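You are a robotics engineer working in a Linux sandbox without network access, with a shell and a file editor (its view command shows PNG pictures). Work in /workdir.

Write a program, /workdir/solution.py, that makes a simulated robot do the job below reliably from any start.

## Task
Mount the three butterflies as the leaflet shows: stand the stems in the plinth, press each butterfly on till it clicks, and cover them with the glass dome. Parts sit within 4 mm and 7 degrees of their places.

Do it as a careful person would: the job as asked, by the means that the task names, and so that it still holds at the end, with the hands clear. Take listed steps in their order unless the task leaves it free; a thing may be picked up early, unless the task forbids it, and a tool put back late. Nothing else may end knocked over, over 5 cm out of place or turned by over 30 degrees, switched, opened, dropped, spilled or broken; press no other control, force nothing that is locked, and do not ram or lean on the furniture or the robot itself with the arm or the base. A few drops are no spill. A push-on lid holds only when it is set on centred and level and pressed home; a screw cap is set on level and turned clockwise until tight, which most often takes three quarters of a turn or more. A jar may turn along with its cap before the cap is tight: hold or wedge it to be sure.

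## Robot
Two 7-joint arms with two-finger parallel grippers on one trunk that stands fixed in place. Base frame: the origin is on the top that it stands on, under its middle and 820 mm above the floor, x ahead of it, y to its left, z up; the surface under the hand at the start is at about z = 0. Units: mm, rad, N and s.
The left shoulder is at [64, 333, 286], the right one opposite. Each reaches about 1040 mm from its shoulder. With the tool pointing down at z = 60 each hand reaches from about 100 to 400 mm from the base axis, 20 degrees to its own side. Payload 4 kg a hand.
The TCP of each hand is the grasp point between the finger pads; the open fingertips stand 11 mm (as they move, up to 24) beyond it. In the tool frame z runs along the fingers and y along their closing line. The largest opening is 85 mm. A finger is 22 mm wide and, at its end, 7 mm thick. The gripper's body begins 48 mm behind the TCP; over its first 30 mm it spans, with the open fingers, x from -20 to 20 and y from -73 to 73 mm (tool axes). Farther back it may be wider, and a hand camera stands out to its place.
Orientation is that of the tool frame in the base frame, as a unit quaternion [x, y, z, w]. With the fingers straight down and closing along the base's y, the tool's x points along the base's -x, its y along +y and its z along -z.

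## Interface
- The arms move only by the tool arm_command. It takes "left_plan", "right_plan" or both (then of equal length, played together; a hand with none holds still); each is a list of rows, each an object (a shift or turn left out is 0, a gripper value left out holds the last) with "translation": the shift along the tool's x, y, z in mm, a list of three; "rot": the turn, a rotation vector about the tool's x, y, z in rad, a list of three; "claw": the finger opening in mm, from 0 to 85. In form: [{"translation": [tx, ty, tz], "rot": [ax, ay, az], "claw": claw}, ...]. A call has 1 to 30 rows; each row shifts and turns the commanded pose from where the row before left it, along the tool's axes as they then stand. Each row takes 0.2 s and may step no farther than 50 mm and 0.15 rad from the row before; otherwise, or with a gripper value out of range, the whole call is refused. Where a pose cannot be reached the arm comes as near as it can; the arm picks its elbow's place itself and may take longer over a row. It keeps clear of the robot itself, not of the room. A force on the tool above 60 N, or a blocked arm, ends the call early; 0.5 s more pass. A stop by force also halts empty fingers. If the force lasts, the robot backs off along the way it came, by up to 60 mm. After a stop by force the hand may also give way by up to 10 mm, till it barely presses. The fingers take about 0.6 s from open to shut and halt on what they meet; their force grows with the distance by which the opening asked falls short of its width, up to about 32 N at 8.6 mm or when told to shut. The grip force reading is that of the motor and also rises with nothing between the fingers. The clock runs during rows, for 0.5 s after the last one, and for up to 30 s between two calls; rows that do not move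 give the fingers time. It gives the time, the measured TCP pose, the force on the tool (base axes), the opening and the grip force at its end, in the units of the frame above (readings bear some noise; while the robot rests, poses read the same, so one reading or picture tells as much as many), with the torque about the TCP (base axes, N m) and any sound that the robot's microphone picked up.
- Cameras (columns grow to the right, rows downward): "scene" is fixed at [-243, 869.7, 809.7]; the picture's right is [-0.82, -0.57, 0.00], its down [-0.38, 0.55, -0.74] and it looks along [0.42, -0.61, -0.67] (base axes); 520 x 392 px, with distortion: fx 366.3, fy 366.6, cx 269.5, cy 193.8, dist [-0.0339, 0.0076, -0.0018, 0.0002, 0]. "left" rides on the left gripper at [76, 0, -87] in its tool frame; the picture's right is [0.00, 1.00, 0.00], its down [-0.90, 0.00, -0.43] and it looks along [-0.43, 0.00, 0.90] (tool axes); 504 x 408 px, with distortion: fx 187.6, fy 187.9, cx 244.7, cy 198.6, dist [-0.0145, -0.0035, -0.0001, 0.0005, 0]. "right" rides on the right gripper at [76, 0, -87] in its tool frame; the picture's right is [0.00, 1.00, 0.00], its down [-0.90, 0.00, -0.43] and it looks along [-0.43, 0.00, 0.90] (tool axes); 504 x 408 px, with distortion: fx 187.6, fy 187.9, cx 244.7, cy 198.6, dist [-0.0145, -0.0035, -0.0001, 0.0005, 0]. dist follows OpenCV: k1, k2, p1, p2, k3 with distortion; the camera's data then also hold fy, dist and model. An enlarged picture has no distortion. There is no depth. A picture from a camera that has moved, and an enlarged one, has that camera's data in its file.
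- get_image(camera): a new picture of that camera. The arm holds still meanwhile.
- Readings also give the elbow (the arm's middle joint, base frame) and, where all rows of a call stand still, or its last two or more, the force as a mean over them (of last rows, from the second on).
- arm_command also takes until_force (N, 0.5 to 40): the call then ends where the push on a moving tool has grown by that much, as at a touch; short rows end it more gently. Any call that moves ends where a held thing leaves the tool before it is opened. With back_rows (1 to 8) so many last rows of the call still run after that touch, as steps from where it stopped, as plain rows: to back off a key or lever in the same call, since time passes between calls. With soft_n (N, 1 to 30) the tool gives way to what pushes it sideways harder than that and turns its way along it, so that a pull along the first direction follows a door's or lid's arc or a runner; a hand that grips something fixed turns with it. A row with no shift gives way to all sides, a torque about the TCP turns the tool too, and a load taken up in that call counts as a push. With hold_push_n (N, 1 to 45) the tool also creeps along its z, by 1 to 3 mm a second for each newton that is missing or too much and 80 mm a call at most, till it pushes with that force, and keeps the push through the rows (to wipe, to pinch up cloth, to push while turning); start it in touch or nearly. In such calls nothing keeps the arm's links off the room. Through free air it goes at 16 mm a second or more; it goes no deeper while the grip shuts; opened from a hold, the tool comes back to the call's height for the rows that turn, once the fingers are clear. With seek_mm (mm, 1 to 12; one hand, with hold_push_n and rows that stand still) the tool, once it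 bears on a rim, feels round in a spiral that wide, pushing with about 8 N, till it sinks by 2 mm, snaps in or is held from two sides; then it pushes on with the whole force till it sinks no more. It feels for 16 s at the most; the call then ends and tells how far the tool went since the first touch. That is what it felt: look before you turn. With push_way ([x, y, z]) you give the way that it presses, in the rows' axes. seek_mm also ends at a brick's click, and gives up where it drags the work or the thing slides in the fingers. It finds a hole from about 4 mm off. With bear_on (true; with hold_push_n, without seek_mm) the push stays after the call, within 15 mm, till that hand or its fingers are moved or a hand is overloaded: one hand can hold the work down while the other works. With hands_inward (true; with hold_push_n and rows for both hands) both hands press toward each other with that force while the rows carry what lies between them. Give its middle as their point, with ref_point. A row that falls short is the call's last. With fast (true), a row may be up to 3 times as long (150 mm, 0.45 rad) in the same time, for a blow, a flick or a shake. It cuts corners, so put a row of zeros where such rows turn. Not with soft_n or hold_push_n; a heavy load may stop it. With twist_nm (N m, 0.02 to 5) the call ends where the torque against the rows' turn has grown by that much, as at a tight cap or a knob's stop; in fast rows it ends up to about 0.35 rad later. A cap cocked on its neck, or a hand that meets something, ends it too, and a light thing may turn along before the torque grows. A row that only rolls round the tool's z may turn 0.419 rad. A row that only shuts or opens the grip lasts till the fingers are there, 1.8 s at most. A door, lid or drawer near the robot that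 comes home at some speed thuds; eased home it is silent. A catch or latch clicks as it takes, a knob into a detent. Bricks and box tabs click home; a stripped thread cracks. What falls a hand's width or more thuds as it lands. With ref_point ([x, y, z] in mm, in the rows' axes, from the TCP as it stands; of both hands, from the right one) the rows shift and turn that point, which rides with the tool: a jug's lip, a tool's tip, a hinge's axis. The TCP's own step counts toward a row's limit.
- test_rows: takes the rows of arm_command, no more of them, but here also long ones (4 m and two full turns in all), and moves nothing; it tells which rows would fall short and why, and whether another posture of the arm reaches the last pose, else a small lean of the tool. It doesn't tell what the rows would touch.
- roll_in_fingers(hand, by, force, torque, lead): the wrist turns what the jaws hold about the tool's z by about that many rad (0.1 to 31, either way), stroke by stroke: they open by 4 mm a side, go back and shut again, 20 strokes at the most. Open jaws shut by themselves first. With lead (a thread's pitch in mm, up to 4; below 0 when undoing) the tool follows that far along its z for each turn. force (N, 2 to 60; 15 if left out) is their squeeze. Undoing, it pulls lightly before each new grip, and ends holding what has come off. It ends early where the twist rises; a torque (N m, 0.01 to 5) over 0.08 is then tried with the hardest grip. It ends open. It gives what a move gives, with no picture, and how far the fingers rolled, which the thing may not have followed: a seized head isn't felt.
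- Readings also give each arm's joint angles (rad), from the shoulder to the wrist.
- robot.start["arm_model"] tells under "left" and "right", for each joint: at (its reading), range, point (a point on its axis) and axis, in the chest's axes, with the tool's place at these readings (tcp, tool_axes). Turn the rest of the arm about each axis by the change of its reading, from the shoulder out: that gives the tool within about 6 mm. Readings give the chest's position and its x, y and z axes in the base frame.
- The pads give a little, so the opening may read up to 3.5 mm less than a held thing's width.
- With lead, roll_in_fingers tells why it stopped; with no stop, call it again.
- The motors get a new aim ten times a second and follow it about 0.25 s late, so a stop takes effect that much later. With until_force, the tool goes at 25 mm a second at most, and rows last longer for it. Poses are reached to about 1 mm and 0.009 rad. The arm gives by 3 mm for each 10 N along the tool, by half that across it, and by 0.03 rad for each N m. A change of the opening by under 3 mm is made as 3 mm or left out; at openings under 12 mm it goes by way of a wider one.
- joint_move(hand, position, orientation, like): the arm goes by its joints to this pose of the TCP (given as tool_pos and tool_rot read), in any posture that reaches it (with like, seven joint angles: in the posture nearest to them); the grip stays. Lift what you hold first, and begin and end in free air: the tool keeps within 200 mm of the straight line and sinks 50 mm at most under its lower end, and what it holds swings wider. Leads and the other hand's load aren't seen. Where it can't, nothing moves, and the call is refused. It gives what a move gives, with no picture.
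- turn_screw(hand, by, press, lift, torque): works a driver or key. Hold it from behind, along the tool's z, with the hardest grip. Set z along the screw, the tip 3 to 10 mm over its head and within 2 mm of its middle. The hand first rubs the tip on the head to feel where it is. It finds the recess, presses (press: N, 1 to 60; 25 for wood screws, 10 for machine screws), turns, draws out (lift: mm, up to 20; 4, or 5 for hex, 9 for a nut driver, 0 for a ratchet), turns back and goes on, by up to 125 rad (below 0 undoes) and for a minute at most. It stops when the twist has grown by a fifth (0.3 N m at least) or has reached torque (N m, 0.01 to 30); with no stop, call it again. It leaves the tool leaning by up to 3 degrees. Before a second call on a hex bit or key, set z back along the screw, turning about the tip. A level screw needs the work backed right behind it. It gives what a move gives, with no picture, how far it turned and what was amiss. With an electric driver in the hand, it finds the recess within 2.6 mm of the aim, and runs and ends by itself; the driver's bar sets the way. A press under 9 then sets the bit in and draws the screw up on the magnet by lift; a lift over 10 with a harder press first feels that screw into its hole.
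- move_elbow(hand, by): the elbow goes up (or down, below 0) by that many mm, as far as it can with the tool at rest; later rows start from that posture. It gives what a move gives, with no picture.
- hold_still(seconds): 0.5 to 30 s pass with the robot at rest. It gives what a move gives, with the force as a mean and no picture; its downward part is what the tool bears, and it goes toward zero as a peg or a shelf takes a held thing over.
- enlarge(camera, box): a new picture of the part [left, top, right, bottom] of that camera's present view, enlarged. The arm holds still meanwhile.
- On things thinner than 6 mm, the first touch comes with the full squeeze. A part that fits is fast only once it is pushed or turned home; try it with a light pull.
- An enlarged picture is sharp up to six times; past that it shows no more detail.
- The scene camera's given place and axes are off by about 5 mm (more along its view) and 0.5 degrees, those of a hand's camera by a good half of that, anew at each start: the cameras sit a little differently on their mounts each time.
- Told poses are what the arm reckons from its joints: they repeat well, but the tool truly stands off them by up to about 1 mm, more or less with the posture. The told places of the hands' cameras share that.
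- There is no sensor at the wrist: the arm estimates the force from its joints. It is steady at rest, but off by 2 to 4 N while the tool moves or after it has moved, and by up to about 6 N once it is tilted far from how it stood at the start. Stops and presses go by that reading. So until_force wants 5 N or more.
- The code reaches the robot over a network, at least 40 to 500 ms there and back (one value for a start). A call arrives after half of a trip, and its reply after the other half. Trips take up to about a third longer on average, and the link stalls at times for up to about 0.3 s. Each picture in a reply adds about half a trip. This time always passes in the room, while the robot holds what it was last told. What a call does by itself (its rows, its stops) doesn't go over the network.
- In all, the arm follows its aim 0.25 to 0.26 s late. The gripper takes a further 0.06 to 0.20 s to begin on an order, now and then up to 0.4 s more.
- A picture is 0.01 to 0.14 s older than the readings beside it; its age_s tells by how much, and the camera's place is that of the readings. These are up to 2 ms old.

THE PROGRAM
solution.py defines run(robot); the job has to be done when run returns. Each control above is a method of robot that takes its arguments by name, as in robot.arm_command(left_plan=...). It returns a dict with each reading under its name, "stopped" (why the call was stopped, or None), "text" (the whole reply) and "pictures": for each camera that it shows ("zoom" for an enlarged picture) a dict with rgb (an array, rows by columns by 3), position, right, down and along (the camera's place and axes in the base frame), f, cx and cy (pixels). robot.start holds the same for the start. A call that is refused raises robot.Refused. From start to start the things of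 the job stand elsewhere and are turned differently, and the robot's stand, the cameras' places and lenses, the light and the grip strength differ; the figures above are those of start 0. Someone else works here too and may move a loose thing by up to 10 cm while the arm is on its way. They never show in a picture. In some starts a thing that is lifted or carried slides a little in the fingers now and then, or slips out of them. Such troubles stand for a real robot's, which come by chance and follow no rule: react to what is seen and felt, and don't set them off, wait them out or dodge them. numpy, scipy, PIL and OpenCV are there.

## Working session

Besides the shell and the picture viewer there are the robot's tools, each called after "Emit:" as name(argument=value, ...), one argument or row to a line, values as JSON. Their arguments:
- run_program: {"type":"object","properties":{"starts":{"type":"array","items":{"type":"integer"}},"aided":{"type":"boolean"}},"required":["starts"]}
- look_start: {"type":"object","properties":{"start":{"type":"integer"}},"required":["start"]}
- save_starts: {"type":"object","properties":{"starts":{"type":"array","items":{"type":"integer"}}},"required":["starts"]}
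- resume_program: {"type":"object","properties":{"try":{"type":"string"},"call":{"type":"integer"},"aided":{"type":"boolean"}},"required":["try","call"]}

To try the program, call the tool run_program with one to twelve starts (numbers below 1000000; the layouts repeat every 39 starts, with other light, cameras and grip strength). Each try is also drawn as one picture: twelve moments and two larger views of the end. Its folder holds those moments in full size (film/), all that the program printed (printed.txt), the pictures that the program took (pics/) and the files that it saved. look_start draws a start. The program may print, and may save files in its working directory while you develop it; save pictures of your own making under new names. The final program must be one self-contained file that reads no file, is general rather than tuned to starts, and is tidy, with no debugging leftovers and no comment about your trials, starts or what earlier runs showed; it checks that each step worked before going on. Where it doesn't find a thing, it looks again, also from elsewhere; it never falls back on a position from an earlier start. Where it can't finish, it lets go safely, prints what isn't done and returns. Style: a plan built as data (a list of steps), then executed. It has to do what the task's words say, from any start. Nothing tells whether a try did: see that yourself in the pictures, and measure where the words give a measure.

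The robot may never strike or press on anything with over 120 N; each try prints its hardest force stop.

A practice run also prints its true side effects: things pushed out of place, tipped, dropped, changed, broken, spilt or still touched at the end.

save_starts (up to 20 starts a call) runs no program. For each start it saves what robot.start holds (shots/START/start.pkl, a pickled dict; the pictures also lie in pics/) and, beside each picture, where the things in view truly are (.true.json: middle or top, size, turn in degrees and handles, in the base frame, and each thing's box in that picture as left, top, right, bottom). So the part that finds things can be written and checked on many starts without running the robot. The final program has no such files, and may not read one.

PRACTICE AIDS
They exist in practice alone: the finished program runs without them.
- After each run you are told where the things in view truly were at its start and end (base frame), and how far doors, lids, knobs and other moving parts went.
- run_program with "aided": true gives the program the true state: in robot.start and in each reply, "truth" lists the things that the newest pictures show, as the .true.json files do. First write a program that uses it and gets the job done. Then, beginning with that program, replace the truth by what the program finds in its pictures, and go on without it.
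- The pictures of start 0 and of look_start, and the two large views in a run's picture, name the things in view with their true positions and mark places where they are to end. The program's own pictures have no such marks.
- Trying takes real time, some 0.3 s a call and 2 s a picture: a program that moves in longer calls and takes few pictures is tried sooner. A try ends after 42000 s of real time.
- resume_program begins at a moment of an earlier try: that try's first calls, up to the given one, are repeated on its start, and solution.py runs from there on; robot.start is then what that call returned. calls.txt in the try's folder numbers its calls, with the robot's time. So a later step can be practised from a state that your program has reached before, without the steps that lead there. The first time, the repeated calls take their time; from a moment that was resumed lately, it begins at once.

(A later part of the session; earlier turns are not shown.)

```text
truly, at the start (base frame, mm): long brass stem middle [365.0, -153.0, 65.0], turned -90.0 degrees; medium brass stem middle [289.0, -153.0, 50.0], turned -90.0 degrees; short brass stem middle [327.0, -153.0, 35.0], turned -90.0 degrees; glass dome middle [249.0, -26.0, 96.0], turned -102.0 degrees; blue enamel butterfly middle [244.0, -368.0, 14.0], turned -52.0 degrees; orange enamel butterfly middle [347.0, -371.0, 38.0], turned -90.0 degrees; yellow enamel butterfly middle [305.0, -371.0, 38.0], turned -90.0 degrees; perfume bottle middle [589.0, -483.0, 515.0], turned -92.0 degrees; perfume bottle middle [593.0, -417.0, 517.0], turned -98.0 degrees; perfume bottle middle [574.0, -553.0, 510.0], turned -91.0 degrees; ring box middle [600.0, -321.0, 497.0], turned -88.0 degrees; nail lamp plug middle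 [668.0, -100.0, 260.0], turned -90.0 degrees; battery charger plug middle [668.0, -455.0, 260.0], turned -90.0 degrees; wax warmer plug middle [668.0, 100.0, 260.0], turned -90.0 degrees; curling wand plug middle [668.0, -390.0, 260.0], turned -90.0 degrees; ring box lid middle [599.0, -321.0, 519.0], turned to -0.0 degrees (shut 0.0, open 115.0)
truly, at the end (base frame, mm): long brass stem middle [348.0, -256.0, 67.0], turned -89.0 degrees; medium brass stem middle [316.0, -238.0, 52.0], turned -105.0 degrees; short brass stem middle [316.0, -274.0, 37.0], turned -45.0 degrees; glass dome middle [326.0, -256.0, 114.0], turned -104.0 degrees; blue enamel butterfly middle [348.0, -256.0, 131.0], turned 89.0 degrees; orange enamel butterfly middle [316.0, -238.0, 101.0], turned -90.0 degrees; yellow enamel butterfly middle [316.0, -274.0, 71.0], turned -90.0 degrees; lavender oil bottle pump middle [399.0, -665.0, 157.0], slid to -0.0 (shut 0.0, open 14.0); hair dryer switch middle [363.0, 313.0, 48.0], turned to -0.0 degrees (shut 0.0, open 50.0); roller heater lid middle [534.0, 265.0, 102.0], turned to -0.0 degrees (shut 0.0, open 95.0); hair dryer middle [345.0, 280.0, 36.0], turned -90.0 degrees; lavender oil bottle middle [405.0, -665.0, 67.0], turned -90.0 degrees; curling wand switch middle [285.0, -480.0, 44.0], turned to -0.0 degrees (shut 0.0, open 50.0); perfume bottle middle [574.0, -553.0, 510.0], turned -91.0 degrees; curling wand middle [290.0, -580.0, 18.0], turned -90.0 degrees; oil diffuser lid middle [540.0, -650.0, 108.0], turned to -0.0 degrees (shut 0.0, open 100.0)
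truly, parts that move: ring box lid turns from 0 (shut) to 115 (open) degrees: -0 at the start, -0 to -0 on the way, -0 at the end; lavender oil bottle pump slides from 0 (shut) to 14 (open) mm: -0 at the start, -0 to -0 on the way, -0 at the end; wax heat dial turns from 0 (shut) to 140 (open) degrees: 0 at the start, 0 to 0 on the way, 0 at the end; curling wand switch turns from 0 (shut) to 50 (open) degrees: -0 at the start, -0 to -0 on the way, -0 at the end; oil diffuser lid turns from 0 (shut) to 100 (open) degrees: -0 at the start, -0 to -0 on the way, -0 at the end; nail lamp button slides from 0 (shut) to 3 (open) mm: -0 at the start, -0 to -0 on the way, -0 at the end; roller heater switch turns from 0 (shut) to 50 (open) degrees: -0 at the start, -0 to -0 on the way, -0 at the end; roller heater lid turns from 0 (shut) to 95 (open) degrees: -0 at the start, -0 to -0 on the way, -0 at the end
Setback: the fingers did not get hold of the blue butterfly
Setback: the fingers did not get hold of the blue butterfly
Setback: the fingers did not get hold of the blue butterfly
The butterflies are mounted and covered.

start 127: the program ran to its end; ended at 765 s after 471 calls; force stops 0; side effects: none; picture: runs/031_start127/film.png
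truly, at the start (base frame, mm): long brass stem middle [365.0, -153.0, 65.0], turned -90.0 degrees; medium brass stem middle [289.0, -153.0, 50.0], turned -90.0 degrees; short brass stem middle [256.0, -159.0, 31.0], turned -17.0 degrees; glass dome middle [355.0, -55.0, 98.0], turned 121.0 degrees; blue enamel butterfly middle [242.0, -85.0, 13.0], turned 70.0 degrees; orange enamel butterfly middle [347.0, -371.0, 38.0], turned -90.0 degrees; yellow enamel butterfly middle [305.0, -371.0, 38.0], turned -90.0 degrees; nail lamp plug middle [668.0, -100.0, 260.0], turned -90.0 degrees; battery charger plug middle [668.0, -455.0, 260.0], turned -90.0 degrees; nail lamp button middle [555.0, -225.0, 109.0], slid to -0.0 (shut 0.0, open 3.0); curling wand plug middle [668.0, -390.0, 260.0], turned -90.0 degrees; lavender oil bottle pump middle [399.0, -665.0, 157.0], slid to -0.0 (shut 0.0, open 14.0); nail lamp middle [535.0, -170.0, 53.0], turned -90.0 degrees; oil diffuser plug middle [668.0, -590.0, 260.0], turned -90.0 degrees; wax heat dial middle [437.0, 40.0, 40.0], turned to 0.0 degrees (shut 0.0, open 140.0); curling wand cord middle [550.0, -396.0, 49.0]
truly, at the end (base frame, mm): long brass stem middle [346.0, -256.0, 67.0], turned -75.0 degrees; medium brass stem middle [315.0, -238.0, 52.0], turned -135.0 degrees; short brass stem middle [314.0, -274.0, 37.0], turned 60.0 degrees; glass dome middle [325.0, -256.0, 114.0], turned 121.0 degrees; blue enamel butterfly middle [346.0, -256.0, 131.0], turned 90.0 degrees; orange enamel butterfly middle [315.0, -238.0, 101.0], turned -91.0 degrees; yellow enamel butterfly middle [314.0, -274.0, 71.0], turned -90.0 degrees; lavender oil bottle pump middle [399.0, -665.0, 157.0], slid to -0.0 (shut 0.0,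 open 14.0); hair dryer switch middle [363.0, 313.0, 48.0], turned to -0.0 degrees (shut 0.0, open 50.0); roller heater lid middle [534.0, 265.0, 102.0], turned to -0.0 degrees (shut 0.0, open 95.0); hair dryer middle [345.0, 280.0, 36.0], turned -90.0 degrees; curling wand switch middle [285.0, -480.0, 44.0], turned to -0.0 degrees (shut 0.0, open 50.0); lavender oil bottle middle [405.0, -665.0, 67.0], turned -90.0 degrees; curling wand middle [290.0, -580.0, 18.0], turned -90.0 degrees; roller heater switch middle [465.0, 190.0, 28.0], turned to -0.0 degrees (shut 0.0, open 50.0); oil diffuser lid middle [540.0, -650.0, 108.0], turned to -0.0 degrees (shut 0.0, open 100.0)
truly, parts that move: nail lamp button slides from 0 (shut) to 3 (open) mm: -0 at the start, -0 to -0 on the way, -0 at the end; lavender oil bottle pump slides from 0 (shut) to 14 (open) mm: -0 at the start, -0 to -0 on the way, -0 at the end; wax heat dial turns from 0 (shut) to 140 (open) degrees: 0 at the start, 0 to 0 on the way, 0 at the end; oil diffuser lid turns from 0 (shut) to 100 (open) degrees: -0 at the start, -0 to -0 on the way, -0 at the end; curling wand switch turns from 0 (shut) to 50 (open) degrees: -0 at the start, -0 to -0 on the way, -0 at the end; sprung minus contact slides from 0 (shut) to 4 (open) mm: -0 at the start, -0 to -0 on the way, -0 at the end; roller heater switch turns from 0 (shut) to 50 (open) degrees: -0 at the start, -0 to -0 on the way, -0 at the end; roller heater lid turns from 0 (shut) to 95 (open) degrees: -0 at the start, -0 to -0 on the way, -0 at the end
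Setback: stopped in row 6 (left hand): the held thing left the tool; the commanded pose is now the measured one
The butterflies are mounted and covered.

start 133: the program ran to its end; ended at 932 s after 563 calls; force stops 0; side effects: none; picture: runs/031_start133/film.png
truly, at the start (base frame, mm): long brass stem middle [315.0, -203.0, 65.0], turned -90.0 degrees; medium brass stem middle [239.0, -203.0, 50.0], turned -90.0 degrees; short brass stem middle [352.0, -219.0, 31.0], turned -62.0 degrees; glass dome middle [300.0, -51.0, 98.0], turned 57.0 degrees; blue enamel butterfly middle [182.0, -404.0, 10.0], turned 43.0 degrees; orange enamel butterfly middle [297.0, -421.0, 38.0], turned -90.0 degrees; yellow enamel butterfly middle [188.0, -162.0, 13.0], turned 47.0 degrees; nail lamp plug middle [618.0, -150.0, 260.0], turned -90.0 degrees; wax warmer plug middle [618.0, 50.0, 260.0], turned -90.0 degrees; curling wand plug middle [618.0, -440.0, 260.0], turned -90.0 degrees; nail lamp cord middle [603.0, -142.0, 81.0]; battery charger plug middle [618.0, -505.0, 260.0], turned -90.0 degrees; toothbrush charger plug middle [618.0, -350.0, 260.0], turned -90.0 degrees; nail lamp button middle [505.0, -275.0, 109.0], slid to -0.0 (shut 0.0, open 3.0); nail lamp middle [485.0, -220.0, 53.0], turned -90.0 degrees; wax warmer cord middle [604.0, 61.0, 83.0]
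truly, at the end (base frame, mm): long brass stem middle [294.0, -305.0, 67.0], turned 128.0 degrees; medium brass stem middle [264.0, -287.0, 52.0], turned -74.0 degrees; short brass stem middle [264.0, -324.0, 37.0], turned -17.0 degrees; glass dome middle [275.0, -305.0, 114.0], turned 56.0 degrees; blue enamel butterfly middle [294.0, -305.0, 131.0], turned -89.0 degrees; orange enamel butterfly middle [264.0, -287.0, 101.0], turned 90.0 degrees; yellow enamel butterfly middle [264.0, -324.0, 71.0], turned -89.0 degrees; lavender oil bottle pump middle [349.0, -715.0, 157.0], slid to -0.0 (shut 0.0, open 14.0); hair dryer switch middle [313.0, 263.0, 48.0], turned to -0.0 degrees (shut 0.0, open 50.0); roller heater lid middle [484.0, 215.0, 102.0], turned to -0.0 degrees (shut 0.0, open 95.0); hair dryer middle [295.0, 230.0, 36.0], turned -90.0 degrees; lavender oil bottle middle [355.0, -715.0, 67.0], turned -90.0 degrees; curling wand switch middle [235.0, -530.0, 44.0], turned to -0.0 degrees (shut 0.0, open 50.0); curling wand middle [240.0, -630.0, 18.0], turned -90.0 degrees; roller heater switch middle [415.0, 140.0, 28.0], turned to -0.0 degrees (shut 0.0, open 50.0); oil diffuser lid middle [490.0, -700.0, 108.0], turned to -0.0 degrees (shut 0.0, open 100.0)
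truly, parts that move: nail lamp button slides from 0 (shut) to 3 (open) mm: -0 at the start, -0 to -0 on the way, -0 at the end; wax heat dial turns from 0 (shut) to 140 (open) degrees: 0 at the start, 0 to 0 on the way, 0 at the end; lavender oil bottle pump slides from 0 (shut) to 14 (open) mm: -0 at the start, -0 to -0 on the way, -0 at the end; curling wand switch turns from 0 (shut) to 50 (open) degrees: -0 at the start, -0 to -0 on the way, -0 at the end; oil diffuser lid turns from 0 (shut) to 100 (open) degrees: -0 at the start, -0 to -0 on the way, -0 at the end; roller heater switch turns from 0 (shut) to 50 (open) degrees: -0 at the start, -0 to -0 on the way, -0 at the end; roller heater lid turns from 0 (shut) to 95 (open) degrees: -0 at the start, -0 to -0 on the way, -0 at the end; hair dryer switch turns from 0 (shut) to 50 (open) degrees: -0 at the start, -0 to -0 on the way, -0 at the end
Setback: stopped in row 5 (right hand): the held thing left the tool; the commanded pose is now the measured one
The butterflies are mounted and covered.

start 138: the program ran to its end; ended at 594 s after 387 calls; force stops 0; side effects: none; picture: runs/031_start138/film.png
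truly, at the start (base frame, mm): long brass stem middle [315.0, -203.0, 65.0], turned -90.0 degrees; medium brass stem middle [239.0, -203.0, 50.0], turned -90.0 degrees; short brass stem middle [196.0, -200.0, 31.0], turned -157.0 degrees; glass dome middle [292.0, -63.0, 98.0], turned 139.0 degrees; blue enamel butterfly middle [213.0, -421.0, 38.0], turned -90.0 degrees; orange enamel butterfly middle [297.0, -421.0, 38.0], turned -90.0 degrees; yellow enamel butterfly middle [255.0, -421.0, 38.0], turned -90.0 degrees; wax warmer plug middle [618.0, 50.0, 260.0], turned -90.0 degrees; nail lamp plug middle [618.0, -150.0, 260.0], turned -90.0 degrees; nail lamp cord middle [603.0, -141.0, 81.0]; wax warmer cord middle [604.0, 61.0, 83.0]; lavender oil bottle pump middle [349.0, -715.0, 157.0], slid to -0.0 (shut 0.0, open 14.0); wax warmer middle [475.0, -10.0, 38.0], turned -90.0 degrees; battery charger plug middle [618.0, -505.0, 260.0], turned -90.0 degrees; oil diffuser plug middle [618.0, -640.0, 260.0], turned -90.0 degrees; nail lamp middle [485.0, -220.0, 53.0], turned -90.0 degrees
truly, at the end (base frame, mm): long brass stem middle [297.0, -306.0, 67.0], turned -90.0 degrees; medium brass stem middle [265.0, -288.0, 52.0], turned -120.0 degrees; short brass stem middle [265.0, -324.0, 37.0], turned -83.0 degrees; glass dome middle [275.0, -306.0, 114.0], turned 139.0 degrees; blue enamel butterfly middle [297.0, -306.0, 131.0], turned -90.0 degrees; orange enamel butterfly middle [265.0, -288.0, 101.0], turned 88.0 degrees; yellow enamel butterfly middle [265.0, -324.0, 71.0], turned -90.0 degrees; lavender oil bottle pump middle [349.0, -715.0, 157.0], slid to -0.0 (shut 0.0, open 14.0); hair dryer switch middle [313.0, 263.0, 48.0], turned to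 -0.0 degrees (shut 0.0, open 50.0); roller heater lid middle [484.0, 215.0, 102.0], turned to -0.0 degrees (shut 0.0, open 95.0); hair dryer middle [295.0, 230.0, 36.0], turned -90.0 degrees; curling wand switch middle [235.0, -530.0, 44.0], turned to -0.0 degrees (shut 0.0, open 50.0); lavender oil bottle middle [355.0, -715.0, 67.0], turned -90.0 degrees; curling wand middle [240.0, -630.0, 18.0], turned -90.0 degrees; roller heater switch middle [415.0, 140.0, 28.0], turned to -0.0 degrees (shut 0.0, open 50.0); oil diffuser lid middle [490.0, -700.0, 108.0], turned to -0.0 degrees (shut 0.0, open 100.0)
truly, parts that move: lavender oil bottle pump slides from 0 (shut) to 14 (open) mm: -0 at the start, -0 to -0 on the way, -0 at the end; wax heat dial turns from 0 (shut) to 140 (open) degrees: 0 at the start, 0 to 0 on the way, 0 at the end; oil diffuser lid turns from 0 (shut) to 100 (open) degrees: -0 at the start, -0 to -0 on the way, -0 at the end; curling wand switch turns from 0 (shut) to 50 (open) degrees: -0 at the start, -0 to -0 on the way, -0 at the end; nail lamp button slides from 0 (shut) to 3 (open) mm: -0 at the start, -0 to -0 on the way, -0 at the end; roller heater switch turns from 0 (shut) to 50 (open) degrees: -0 at the start, -0 to -0 on the way, -0 at the end; roller heater lid turns from 0 (shut) to 95 (open) degrees: -0 at the start, -0 to -0 on the way, -0 at the end; hair dryer switch turns from 0 (shut) to 50 (open) degrees: -0 at the start, -0 to -0 on the way, -0 at the end
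The butterflies are mounted and covered.

start 141: the program ran to its end; ended at 760 s after 409 calls; force stops 0; side effects: none; picture: runs/031_start141/film.png
truly, at the start (base frame, mm): long brass stem middle [365.0, -153.0, 65.0], turned -90.0 degrees; medium brass stem middle [289.0, -153.0, 50.0], turned -90.0 degrees; short brass stem middle [403.0, -6.0, 31.0], turned 60.0 degrees; glass dome middle [305.0, -67.0, 98.0], turned 88.0 degrees; blue enamel butterfly middle [263.0, -371.0, 38.0], turned -90.0 degrees; orange enamel butterfly middle [347.0, -371.0, 38.0], turned -90.0 degrees; yellow enamel butterfly middle [305.0, -371.0, 38.0], turned -90.0 degrees; nail lamp plug middle [668.0, -100.0, 260.0], turned -90.0 degrees; lavender oil bottle pump middle [399.0, -665.0, 157.0], slid to -0.0 (shut 0.0, open 14.0); wax warmer plug middle [668.0, 100.0, 260.0], turned -90.0 degrees; nail lamp cord middle [653.0, -92.0, 81.0]; perfume bottle middle [574.0, -553.0, 510.0], turned -91.0 degrees; oil diffuser lid middle [540.0, -650.0, 108.0], turned to -0.0 degrees (shut 0.0, open 100.0); nail lamp button middle [555.0, -225.0, 109.0], slid to -0.0 (shut 0.0, open 3.0); nail lamp middle [535.0, -170.0, 53.0], turned -90.0 degrees; oil diffuser plug middle [668.0, -590.0, 260.0], turned -90.0 degrees
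truly, at the end (base frame, mm): long brass stem middle [345.0, -256.0, 67.0], turned -90.0 degrees; medium brass stem middle [314.0, -237.0, 52.0], turned 166.0 degrees; short brass stem middle [314.0, -274.0, 37.0], turned 121.0 degrees; glass dome middle [326.0, -256.0, 114.0], turned 88.0 degrees; blue enamel butterfly middle [345.0, -256.0, 131.0], turned -89.0 degrees; orange enamel butterfly middle [314.0, -237.0, 101.0], turned -91.0 degrees; yellow enamel butterfly middle [314.0, -274.0, 71.0], turned -90.0 degrees; lavender oil bottle pump middle [399.0, -665.0, 157.0], slid to -0.0 (shut 0.0, open 14.0); hair dryer switch middle [363.0, 313.0, 48.0], turned to -0.0 degrees (shut 0.0, open 50.0); roller heater lid middle [534.0, 265.0, 102.0], turned to -0.0 degrees (shut 0.0, open 95.0); hair dryer middle [345.0, 280.0, 36.0], turned -90.0 degrees; curling wand switch middle [285.0, -480.0, 44.0], turned to -0.0 degrees (shut 0.0, open 50.0); lavender oil bottle middle [405.0, -665.0, 67.0], turned -90.0 degrees; perfume bottle middle [574.0, -553.0, 510.0], turned -91.0 degrees; curling wand middle [290.0, -580.0, 18.0], turned -90.0 degrees; roller heater switch middle [465.0, 190.0, 28.0], turned to -0.0 degrees (shut 0.0, open 50.0)
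truly, parts that move: lavender oil bottle pump slides from 0 (shut) to 14 (open) mm: -0 at the start, -0 to -0 on the way, -0 at the end; oil diffuser lid turns from 0 (shut) to 100 (open) degrees: -0 at the start, -0 to -0 on the way, -0 at the end; nail lamp button slides from 0 (shut) to 3 (open) mm: -0 at the start, -0 to -0 on the way, -0 at the end; wax heat dial turns from 0 (shut) to 140 (open) degrees: 0 at the start, 0 to 0 on the way, 0 at the end; diffuser button slides from 0 (shut) to 3 (open) mm: -0 at the start, -0 to -0 on the way, -0 at the end; curling wand switch turns from 0 (shut) to 50 (open) degrees: -0 at the start, -0 to -0 on the way, -0 at the end; roller heater switch turns from 0 (shut) to 50 (open) degrees: -0 at the start, -0 to -0 on the way, -0 at the end; roller heater lid turns from 0 (shut) to 95 (open) degrees: -0 at the start, -0 to -0 on the way, -0 at the end
The butterflies are mounted and covered.

start 148: the program ran to its end; ended at 679 s after 428 calls; force stops 0; side effects: none; picture: runs/031_start148/film.png
truly, at the start (base frame, mm): long brass stem middle [315.0, -203.0, 65.0], turned -90.0 degrees; medium brass stem middle [239.0, -203.0, 50.0], turned -90.0 degrees; short brass stem middle [201.0, -195.0, 31.0], turned -137.0 degrees; glass dome middle [284.0, -81.0, 98.0], turned -37.0 degrees; blue enamel butterfly middle [213.0, -421.0, 38.0], turned -90.0 degrees; orange enamel butterfly middle [181.0, -338.0, 11.0], turned -90.0 degrees; yellow enamel butterfly middle [255.0, -421.0, 38.0], turned -90.0 degrees; wax warmer plug middle [618.0, 50.0, 260.0], turned -90.0 degrees; nail lamp plug middle [618.0, -150.0, 260.0], turned -90.0 degrees; perfume bottle middle [543.0, -466.0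, 517.0], turned -98.0 degrees; perfume bottle middle [539.0, -533.0, 515.0], turned -92.0 degrees; perfume bottle middle [524.0, -603.0, 510.0], turned -91.0 degrees; ring box middle [550.0, -371.0, 497.0], turned -88.0 degrees; battery charger plug middle [618.0, -505.0, 260.0], turned -90.0 degrees; curling wand plug middle [618.0, -440.0, 260.0], turned -90.0 degrees; ring box lid middle [549.0, -371.0, 519.0], turned to -0.0 degrees (shut 0.0, open 115.0)
truly, at the end (base frame, mm): long brass stem middle [296.0, -306.0, 67.0], turned -90.0 degrees; medium brass stem middle [264.0, -287.0, 52.0], turned -120.0 degrees; short brass stem middle [265.0, -324.0, 37.0], turned -61.0 degrees; glass dome middle [275.0, -307.0, 114.0], turned -38.0 degrees; blue enamel butterfly middle [296.0, -306.0, 131.0], turned -90.0 degrees; orange enamel butterfly middle [264.0, -287.0, 101.0], turned -91.0 degrees; yellow enamel butterfly middle [265.0, -324.0, 71.0], turned -90.0 degrees; lavender oil bottle pump middle [349.0, -715.0, 157.0], slid to -0.0 (shut 0.0, open 14.0); hair dryer switch middle [313.0, 263.0, 48.0], turned to -0.0 degrees (shut 0.0, open 50.0); roller heater lid middle [484.0, 215.0, 102.0], turned to -0.0 degrees (shut 0.0, open 95.0); hair dryer middle [295.0, 230.0, 36.0], turned -90.0 degrees; curling wand switch middle [235.0, -530.0, 44.0], turned to -0.0 degrees (shut 0.0, open 50.0); lavender oil bottle middle [355.0, -715.0, 67.0], turned -90.0 degrees; perfume bottle middle [524.0, -603.0, 510.0], turned -91.0 degrees; curling wand middle [240.0, -630.0, 18.0], turned -90.0 degrees; roller heater switch middle [415.0, 140.0, 28.0], turned to -0.0 degrees (shut 0.0, open 50.0)
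truly, parts that move: ring box lid turns from 0 (shut) to 115 (open) degrees: -0 at the start, -0 to -0 on the way, -0 at the end; wax heat dial turns from 0 (shut) to 140 (open) degrees: 0 at the start, 0 to 0 on the way, 0 at the end; curling wand switch turns from 0 (shut) to 50 (open) degrees: -0 at the start, -0 to -0 on the way, -0 at the end; lavender oil bottle pump slides from 0 (shut) to 14 (open) mm: -0 at the start, -0 to -0 on the way, -0 at the end; nail lamp button slides from 0 (shut) to 3 (open) mm: -0 at the start, -0 to -0 on the way, -0 at the end; roller heater switch turns from 0 (shut) to 50 (open) degrees: -0 at the start, -0 to -0 on the way, -0 at the end; hair dryer switch turns from 0 (shut) to 50 (open) degrees: -0 at the start, -0 to -0 on the way, -0 at the end; roller heater lid turns from 0 (shut) to 95 (open) degrees: -0 at the start, -0 to -0 on the way, -0 at the end
The butterflies are mounted and covered.

start 152: the program ran to its end; ended at 929 s after 555 calls; force stops 0; side effects: none; picture: runs/031_start152/film.png
truly, at the start (base frame, mm): long brass stem middle [315.0, -203.0, 65.0], turned -90.0 degrees; medium brass stem middle [239.0, -203.0, 50.0], turned -90.0 degrees; short brass stem middle [303.0, -33.0, 23.0], turned -100.0 degrees; glass dome middle [275.0, -112.0, 98.0], turned -90.0 degrees; blue enamel butterfly middle [185.0, -186.0, 10.0], turned 102.0 degrees; orange enamel butterfly middle [297.0, -421.0, 38.0], turned -90.0 degrees; yellow enamel butterfly middle [184.0, -336.0, 10.0], turned 108.0 degrees; oil diffuser plug middle [618.0, -640.0, 260.0], turned -90.0 degrees; wax warmer plug middle [618.0, 50.0, 260.0], turned -90.0 degrees; battery charger plug middle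 [618.0, -505.0, 260.0], turned -90.0 degrees; lavender oil bottle pump middle [349.0, -715.0, 157.0], slid to -0.0 (shut 0.0, open 14.0); oil diffuser lid middle [490.0, -700.0, 108.0], turned to -0.0 degrees (shut 0.0, open 100.0); curling wand plug middle [618.0, -440.0, 260.0], turned -90.0 degrees; oil diffuser cord middle [603.0, -629.0, 83.0]; lavender oil bottle middle [355.0, -715.0, 67.0], turned -90.0 degrees; battery charger cord middle [600.0, -489.0, 86.0]
truly, at the end (base frame, mm): long brass stem middle [297.0, -305.0, 67.0], turned -75.0 degrees; medium brass stem middle [265.0, -287.0, 52.0], turned -15.0 degrees; short brass stem middle [264.0, -323.0, 37.0], turned -56.0 degrees; glass dome middle [274.0, -305.0, 114.0], turned -121.0 degrees; blue enamel butterfly middle [297.0, -305.0, 131.0], turned -90.0 degrees; orange enamel butterfly middle [265.0, -287.0, 101.0], turned 90.0 degrees; yellow enamel butterfly middle [264.0, -323.0, 71.0], turned -90.0 degrees; lavender oil bottle pump middle [349.0, -715.0, 157.0], slid to -0.0 (shut 0.0, open 14.0); hair dryer switch middle [313.0, 263.0, 48.0], turned to -0.0 degrees (shut 0.0, open 50.0); roller heater lid middle [484.0, 215.0, 102.0], turned to -0.0 degrees (shut 0.0, open 95.0); hair dryer middle [295.0, 230.0, 36.0], turned -90.0 degrees; curling wand switch middle [235.0, -530.0, 44.0], turned to -0.0 degrees (shut 0.0, open 50.0); lavender oil bottle middle [355.0, -715.0, 67.0], turned -90.0 degrees; curling wand middle [240.0, -630.0, 18.0], turned -90.0 degrees; roller heater switch middle [415.0, 140.0, 28.0], turned to -0.0 degrees (shut 0.0, open 50.0); hot roller middle [320.0, 320.0, 30.0], turned 90.0 degrees
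truly, parts that move: lavender oil bottle pump slides from 0 (shut) to 14 (open) mm: -0 at the start, -0 to -0 on the way, -0 at the end; oil diffuser lid turns from 0 (shut) to 100 (open) degrees: -0 at the start, -0 to -0 on the way, -0 at the end; wax heat dial turns from 0 (shut) to 140 (open) degrees: 0 at the start, 0 to 0 on the way, 0 at the end; curling wand switch turns from 0 (shut) to 50 (open) degrees: -0 at the start, -0 to -0 on the way, -0 at the end; nail lamp button slides from 0 (shut) to 3 (open) mm: -0 at the start, -0 to -0 on the way, -0 at the end; roller heater switch turns from 0 (shut) to 50 (open) degrees: -0 at the start, -0 to -0 on the way, -0 at the end; roller heater lid turns from 0 (shut) to 95 (open) degrees: -0 at the start, -0 to -0 on the way, -0 at the end; hair dryer switch turns from 0 (shut) to 50 (open) degrees: -0 at the start, -0 to -0 on the way, -0 at the end
Setback: stopped in row 4 (right hand): the held thing left the tool; the commanded pose is now the measured one
The butterflies are mounted and covered.

start 153: the program ran to its end; ended at 1299 s after 749 calls; force stops 0; side effects: dome glass is still touched; picture: runs/031_start153/film.png
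truly, at the start (base frame, mm): long brass stem middle [315.0, -253.0, 65.0], turned -90.0 degrees; medium brass stem middle [239.0, -253.0, 50.0], turned -90.0 degrees; short brass stem middle [325.0, -84.0, 23.0], turned 174.0 degrees; glass dome middle [225.0, -164.0, 98.0], turned 80.0 degrees; blue enamel butterfly middle [213.0, -471.0, 38.0], turned -90.0 degrees; orange enamel butterfly middle [297.0, -471.0, 38.0], turned -90.0 degrees; yellow enamel butterfly middle [255.0, -471.0, 38.0], turned -90.0 degrees; wax warmer plug middle [618.0, 0.0, 260.0], turned -90.0 degrees; perfume bottle middle [543.0, -516.0, 517.0], turned -98.0 degrees; battery charger plug middle [618.0, -555.0, 260.0], turned -90.0 degrees; nail lamp plug middle [618.0, -200.0, 260.0], turned -90.0 degrees; curling wand plug middle [618.0, -490.0, 260.0], turned -90.0 degrees; ring box middle [550.0, -421.0, 497.0], turned -88.0 degrees; toothbrush charger plug middle [618.0, -400.0, 260.0], turned -90.0 degrees; lavender oil bottle pump middle [349.0, -765.0, 157.0], slid to -0.0 (shut 0.0, open 14.0); oil diffuser plug middle [618.0, -690.0, 260.0], turned -90.0 degrees
truly, at the end (base frame, mm): long brass stem middle [296.0, -355.0, 67.0], turned -106.0 degrees; medium brass stem middle [265.0, -337.0, 52.0], turned -60.0 degrees; short brass stem middle [265.0, -373.0, 37.0], turned 82.0 degrees; glass dome middle [-1.0, -108.0, 55.0], turned -74.0 degrees; blue enamel butterfly middle [296.0, -355.0, 131.0], turned -90.0 degrees; orange enamel butterfly middle [265.0, -337.0, 101.0], turned -90.0 degrees; yellow enamel butterfly middle [265.0, -373.0, 71.0], turned -91.0 degrees; lavender oil bottle pump middle [349.0, -765.0, 157.0], slid to -0.0 (shut 0.0, open 14.0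); hair dryer switch middle [313.0, 213.0, 48.0], turned to -0.0 degrees (shut 0.0, open 50.0); roller heater lid middle [484.0, 165.0, 102.0], turned to -0.0 degrees (shut 0.0, open 95.0); hair dryer middle [295.0, 180.0, 36.0], turned -90.0 degrees; curling wand switch middle [235.0, -580.0, 44.0], turned to -0.0 degrees (shut 0.0, open 50.0); lavender oil bottle middle [355.0, -765.0, 67.0], turned -90.0 degrees; curling wand middle [240.0, -680.0, 18.0], turned -90.0 degrees; roller heater switch middle [415.0, 90.0, 28.0], turned to -0.0 degrees (shut 0.0, open 50.0); oil diffuser lid middle [490.0, -750.0, 108.0], turned to -0.0 degrees (shut 0.0, open 100.0)
truly, parts that move: lavender oil bottle pump slides from 0 (shut) to 14 (open) mm: -0 at the start, -0 to -0 on the way, -0 at the end; wax heat dial turns from 0 (shut) to 140 (open) degrees: 0 at the start, 0 to 0 on the way, 0 at the end; nail lamp button slides from 0 (shut) to 3 (open) mm: -0 at the start, -0 to -0 on the way, -0 at the end; curling wand switch turns from 0 (shut) to 50 (open) degrees: -0 at the start, -0 to -0 on the way, -0 at the end; oil diffuser lid turns from 0 (shut) to 100 (open) degrees: -0 at the start, -0 to -0 on the way, -0 at the end; roller heater switch turns from 0 (shut) to 50 (open) degrees: -0 at the start, -0 to -0 on the way, -0 at the end; roller heater lid turns from 0 (shut) to 95 (open) degrees: -0 at the start, -0 to -0 on the way, -0 at the end; hair dryer switch turns from 0 (shut) to 50 (open) degrees: -0 at the start, -0 to -0 on the way, -0 at the end
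Setback: stopped in row 25 (right hand): the held thing left the tool; the commanded pose is now the measured one
Setback: cannot find the dome
Setback: cannot find the dome
Setback: cannot find the dome
Setback: cannot find the dome
Setback: cannot find the dome
Setback: cannot find the dome
Setback: cannot find the dome
Setback: cannot find the dome
Setback: cannot find the dome
Setback: cannot find the dome
Setback: cannot find the dome
Setback: cannot find the dome
Setback: cannot find the dome
Setback: cannot find the dome
Setback: cannot find the dome
Setback: cannot find the dome
Setback: cannot find the dome
Setback: cannot find the dome
Setback: cannot find the dome
Not mounted: dome

start 154: the program ran to its end; ended at 1132 s after 823 calls; force stops 0; side effects: none; picture: runs/031_start154/film.png
truly, at the start (base frame, mm): long brass stem middle [315.0, -203.0, 65.0], turned -90.0 degrees; medium brass stem middle [239.0, -203.0, 50.0], turned -90.0 degrees; short brass stem middle [282.0, -19.0, 23.0], turned -78.0 degrees; glass dome middle [275.0, -112.0, 98.0], turned -90.0 degrees; blue enamel butterfly middle [189.0, -402.0, 15.0], turned 24.0 degrees; orange enamel butterfly middle [297.0, -421.0, 38.0], turned -90.0 degrees; yellow enamel butterfly middle [255.0, -421.0, 38.0], turned -90.0 degrees; oil diffuser plug middle [618.0, -640.0, 260.0], turned -90.0 degrees; lavender oil bottle pump middle [349.0, -715.0, 157.0], slid to -0.0 (shut 0.0, open 14.0); wax warmer plug middle [618.0, 50.0, 260.0], turned -90.0 degrees; oil diffuser lid middle [490.0, -700.0, 108.0], turned to -0.0 degrees (shut 0.0, open 100.0); battery charger plug middle [618.0, -505.0, 260.0], turned -90.0 degrees; curling wand plug middle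 [618.0, -440.0, 260.0], turned -90.0 degrees; nail lamp plug middle [618.0, -150.0, 260.0], turned -90.0 degrees; oil diffuser cord middle [603.0, -629.0, 83.0]; lavender oil bottle middle [355.0, -715.0, 67.0], turned -90.0 degrees
truly, at the end (base frame, mm): long brass stem middle [411.0, -329.0, 5.0], turned 3.0 degrees; medium brass stem middle [239.0, -203.0, 50.0], turned -90.0 degrees; short brass stem middle [282.0, -19.0, 23.0], turned -78.0 degrees; glass dome middle [275.0, -112.0, 98.0], turned -90.0 degrees; blue enamel butterfly middle [189.0, -402.0, 15.0], turned 24.0 degrees; orange enamel butterfly middle [297.0, -421.0, 38.0], turned -90.0 degrees; yellow enamel butterfly middle [255.0, -421.0, 38.0], turned -90.0 degrees; lavender oil bottle pump middle [349.0, -715.0, 157.0], slid to -0.0 (shut 0.0, open 14.0); hair dryer switch middle [313.0, 263.0, 48.0], turned to -0.0 degrees (shut 0.0, open 50.0); roller heater lid middle [484.0, 215.0, 102.0], turned to -0.0 degrees (shut 0.0, open 95.0); hair dryer middle [295.0, 230.0, 36.0], turned -90.0 degrees; curling wand switch middle [235.0, -530.0, 44.0], turned to -0.0 degrees (shut 0.0, open 50.0); lavender oil bottle middle [355.0, -715.0, 67.0], turned -90.0 degrees; curling wand middle [240.0, -630.0, 18.0], turned -90.0 degrees; roller heater switch middle [415.0, 140.0, 28.0], turned to -0.0 degrees (shut 0.0, open 50.0); oil diffuser lid middle [490.0, -700.0, 108.0], turned to -0.0 degrees (shut 0.0, open 100.0)
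truly, parts that move: lavender oil bottle pump slides from 0 (shut) to 14 (open) mm: -0 at the start, -0 to -0 on the way, -0 at the end; oil diffuser lid turns from 0 (shut) to 100 (open) degrees: -0 at the start, -0 to -0 on the way, -0 at the end; wax heat dial turns from 0 (shut) to 140 (open) degrees: 0 at the start, 0 to 0 on the way, 0 at the end; curling wand switch turns from 0 (shut) to 50 (open) degrees: -0 at the start, -0 to -0 on the way, -0 at the end; ring box lid turns from 0 (shut) to 115 (open) degrees: -0 at the start, -0 to -0 on the way, -0 at the end; nail lamp button slides from 0 (shut) to 3 (open) mm: -0 at the start, -0 to -0 on the way, -0 at the end; roller heater switch turns from 0 (shut) to 50 (open) degrees: -0 at the start, -0 to -0 on the way, -0 at the end; roller heater lid turns from 0 (shut) to 95 (open) degrees: -0 at the start, -0 to -0 on the way, -0 at the end
Setback: the left camera could not be calibrated
Setback: stopped in row 6 (left hand): the held thing left the tool; the commanded pose is now the measured one
Setback: stopped in row 5 (left hand): the held thing left the tool; the commanded pose is now the measured one
Setback: the fingers did not get hold of the long stem
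Setback: neither hand can get at the long stem
Setback: neither hand can get at the long stem
Setback: neither hand can get at the long stem
Setback: neither hand can get at the long stem
Setback: neither hand can get at the long stem
Setback: neither hand can get at the long stem
Setback: neither hand can get at the long stem
Setback: neither hand can get at the long stem
Setback: neither hand can get at the long stem
Setback: neither hand can get at the long stem
Setback: neither hand can get at the long stem
Setback: neither hand can get at the long stem
Setback: the fingers did not get hold of the long stem
Setback: neither hand can get at the long stem
Setback: neither hand can get at the long stem
Setback: neither hand can get at the long stem
Not mounted: long stem, medium stem, short stem, yellow butterfly, orange butterfly, blue butterfly, dome
```

View /workdir/runs/031_start153/film.png

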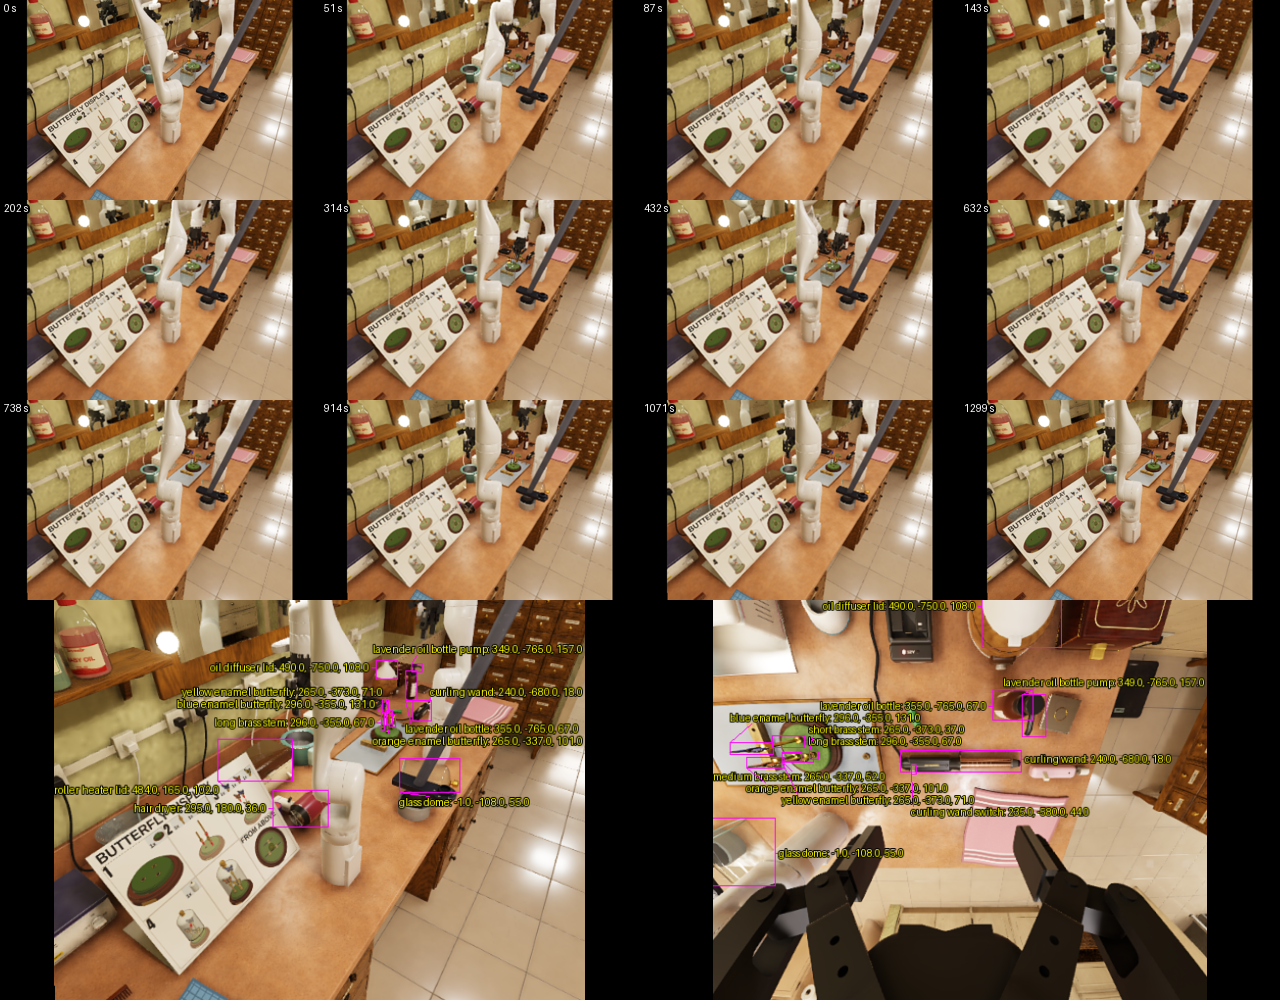

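View /workdir/runs/031_start154/film.png

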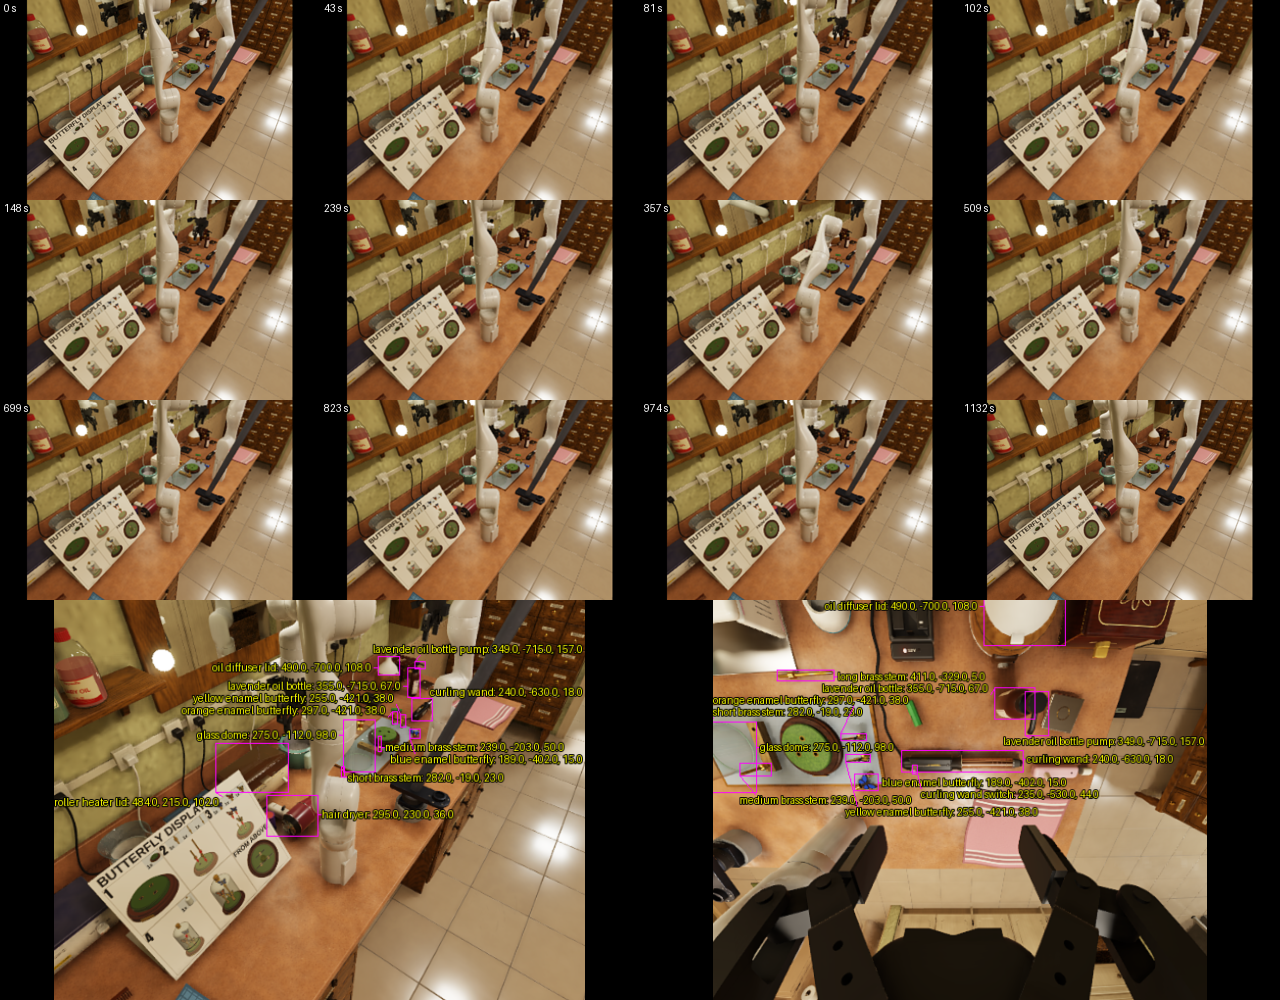

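```bash
cd /workdir; cat dev_log.py; grep -c . runs/031_start153/calls.txt; grep -h "left the tool" runs/0[12]*/printed.txt | grep -c Setback
```

```text
# ---- dev logging
import pickle, time, builtins
LOG=[]; MOV=[]; DEV={'pad':3500,'n':0,'t0':time.process_time()}
def _sol(S): return [(s.frame,s.half,s.is_round,s.is_clear) for s in S]
def desc(b):
    return f"{b.name} {np.round(b.pose[:3,3],1)} tilt {tilt(b.pose):.1f} yaw {np.degrees(np.arctan2(-b.pose[0,1],b.pose[1,1])):.1f}"
np.set_printoptions(precision=2,suppress=True,linewidth=200)
_call=Link.call
def call(self,control,**k):
    was=dict(self.readings); r=_call(self,control,**k); DEV['calls']=DEV.get('calls',0)+1; DEV['link']=self
    if control=='enlarge': r['pictures']['zoom']['id']=DEV['n']; DEV['n']+=1
    if control=='arm_command':
        h='left' if 'left_plan' in k else 'right'
        rows=k[h+'_plan']
        if len(rows)==1 and 'rot' in rows[0]: MOV.append((h,Rotation.from_quat(was[h+'_tool_rot']).apply(rows[0]['translation']),np.subtract(r[h+'_tool_pos'],was[h+'_tool_pos']),DEV['calls']))
        print(f"  #{DEV['calls']} {h[0]} rows {len(k[h+'_plan'])} {({a:b for a,b in k.items() if 'plan' not in a and a!='push_way'}) or ''} {r[h+'_tool_pos']} F{r[h+'_wrist_force']} gap {r[h+'_finger_gap']} el {norm(r[h+'_elbow']-DEV['hands'][h].posture(DEV['hands'][h].pose[None])[0][0,0]):.0f}",(r.get('stopped') or '')[:160],r.get('heard') or '',*[l[:200] for l in r['text'].split('\n') if 'out of reach' in l])
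    if control=='move_elbow': h=k['hand']; print(f"  #{DEV['calls']} {h[0]} elbow el {norm(r[h+'_elbow']-DEV['hands'][h].posture(DEV['hands'][h].pose[None])[0][0,0]):.0f} q {r[h+'_joint angles']}")
    return r
Link.call=call
_hi=Hand.__init__
def hi(self,link,side): _hi(self,link,side); DEV.setdefault('hands',{})[side]=self
Hand.__init__=hi
_vi=View.__init__
def vi(self,picture,*a,**k): _vi(self,picture,*a,**k); self.id=picture.get('id')
View.__init__=vi
_fit=fit
def fit(body,spread,views,scenery=(),pivot=None,mount_spread=None):
    import sys
    eyes=[v.eye for v in views]
    F=_fit(body,spread,views,scenery,pivot,mount_spread)
    fr=sys._getframe(1); tags=[]
    while fr and len(tags)<3:
        if not fr.f_code.co_name.startswith('<') and fr.f_code.co_name not in('refit','fit_plinth','fit_seated'): tags.append(fr.f_code.co_name)
        fr=fr.f_back
    tr=[t for t in DEV['link'].readings.get('truth') or [] if all(w in t['name'] for w in body.name.split()) and 'size' in t]
    e=''
    if tr: e=f" err {np.round(F.body.at(F.body.shape.length/2)-tr[0]['centre'],1)} tilt {tr[0]['tilt']}"
    if F.quality>.3 and tags[0]!='find_plinth' or F.quality>.65 or 'find' not in tags[0]: print(f"F{len(LOG)} {tags[0]} {desc(F.body)} q {F.quality:.2f} sh {F.shares} seen {F.seen} pics {[v.id for v in views]} moved {norm(F.body.at(22)-body.at(22)):.1f}{e}")
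    LOG.append(dict(tag=tags,name=body.name,pose0=body.pose,spread=spread,pivot=pivot,mount=mount_spread,scenery=_sol(scenery),views=[(v.id,e,v.doubt,_sol(v.blockers)) for v,e in zip(views,eyes)],pose=F.body.pose,shares=F.shares,seen=F.seen,slips=F.slips,quality=F.quality,truth=tr[0] if tr else None,call=DEV['calls']))
    return F
_run=run
def run(robot):
    try: _run(robot)
    finally:
        pickle.dump(LOG,open('log.pkl','wb')); pickle.dump(MOV,open('mov.pkl','wb'))
        print('cpu',round(time.process_time()-DEV['t0']),'pics',DEV['n'])
        print('\n'*DEV.get('pad',0),end='')
PATIENCE=7
749
10
```

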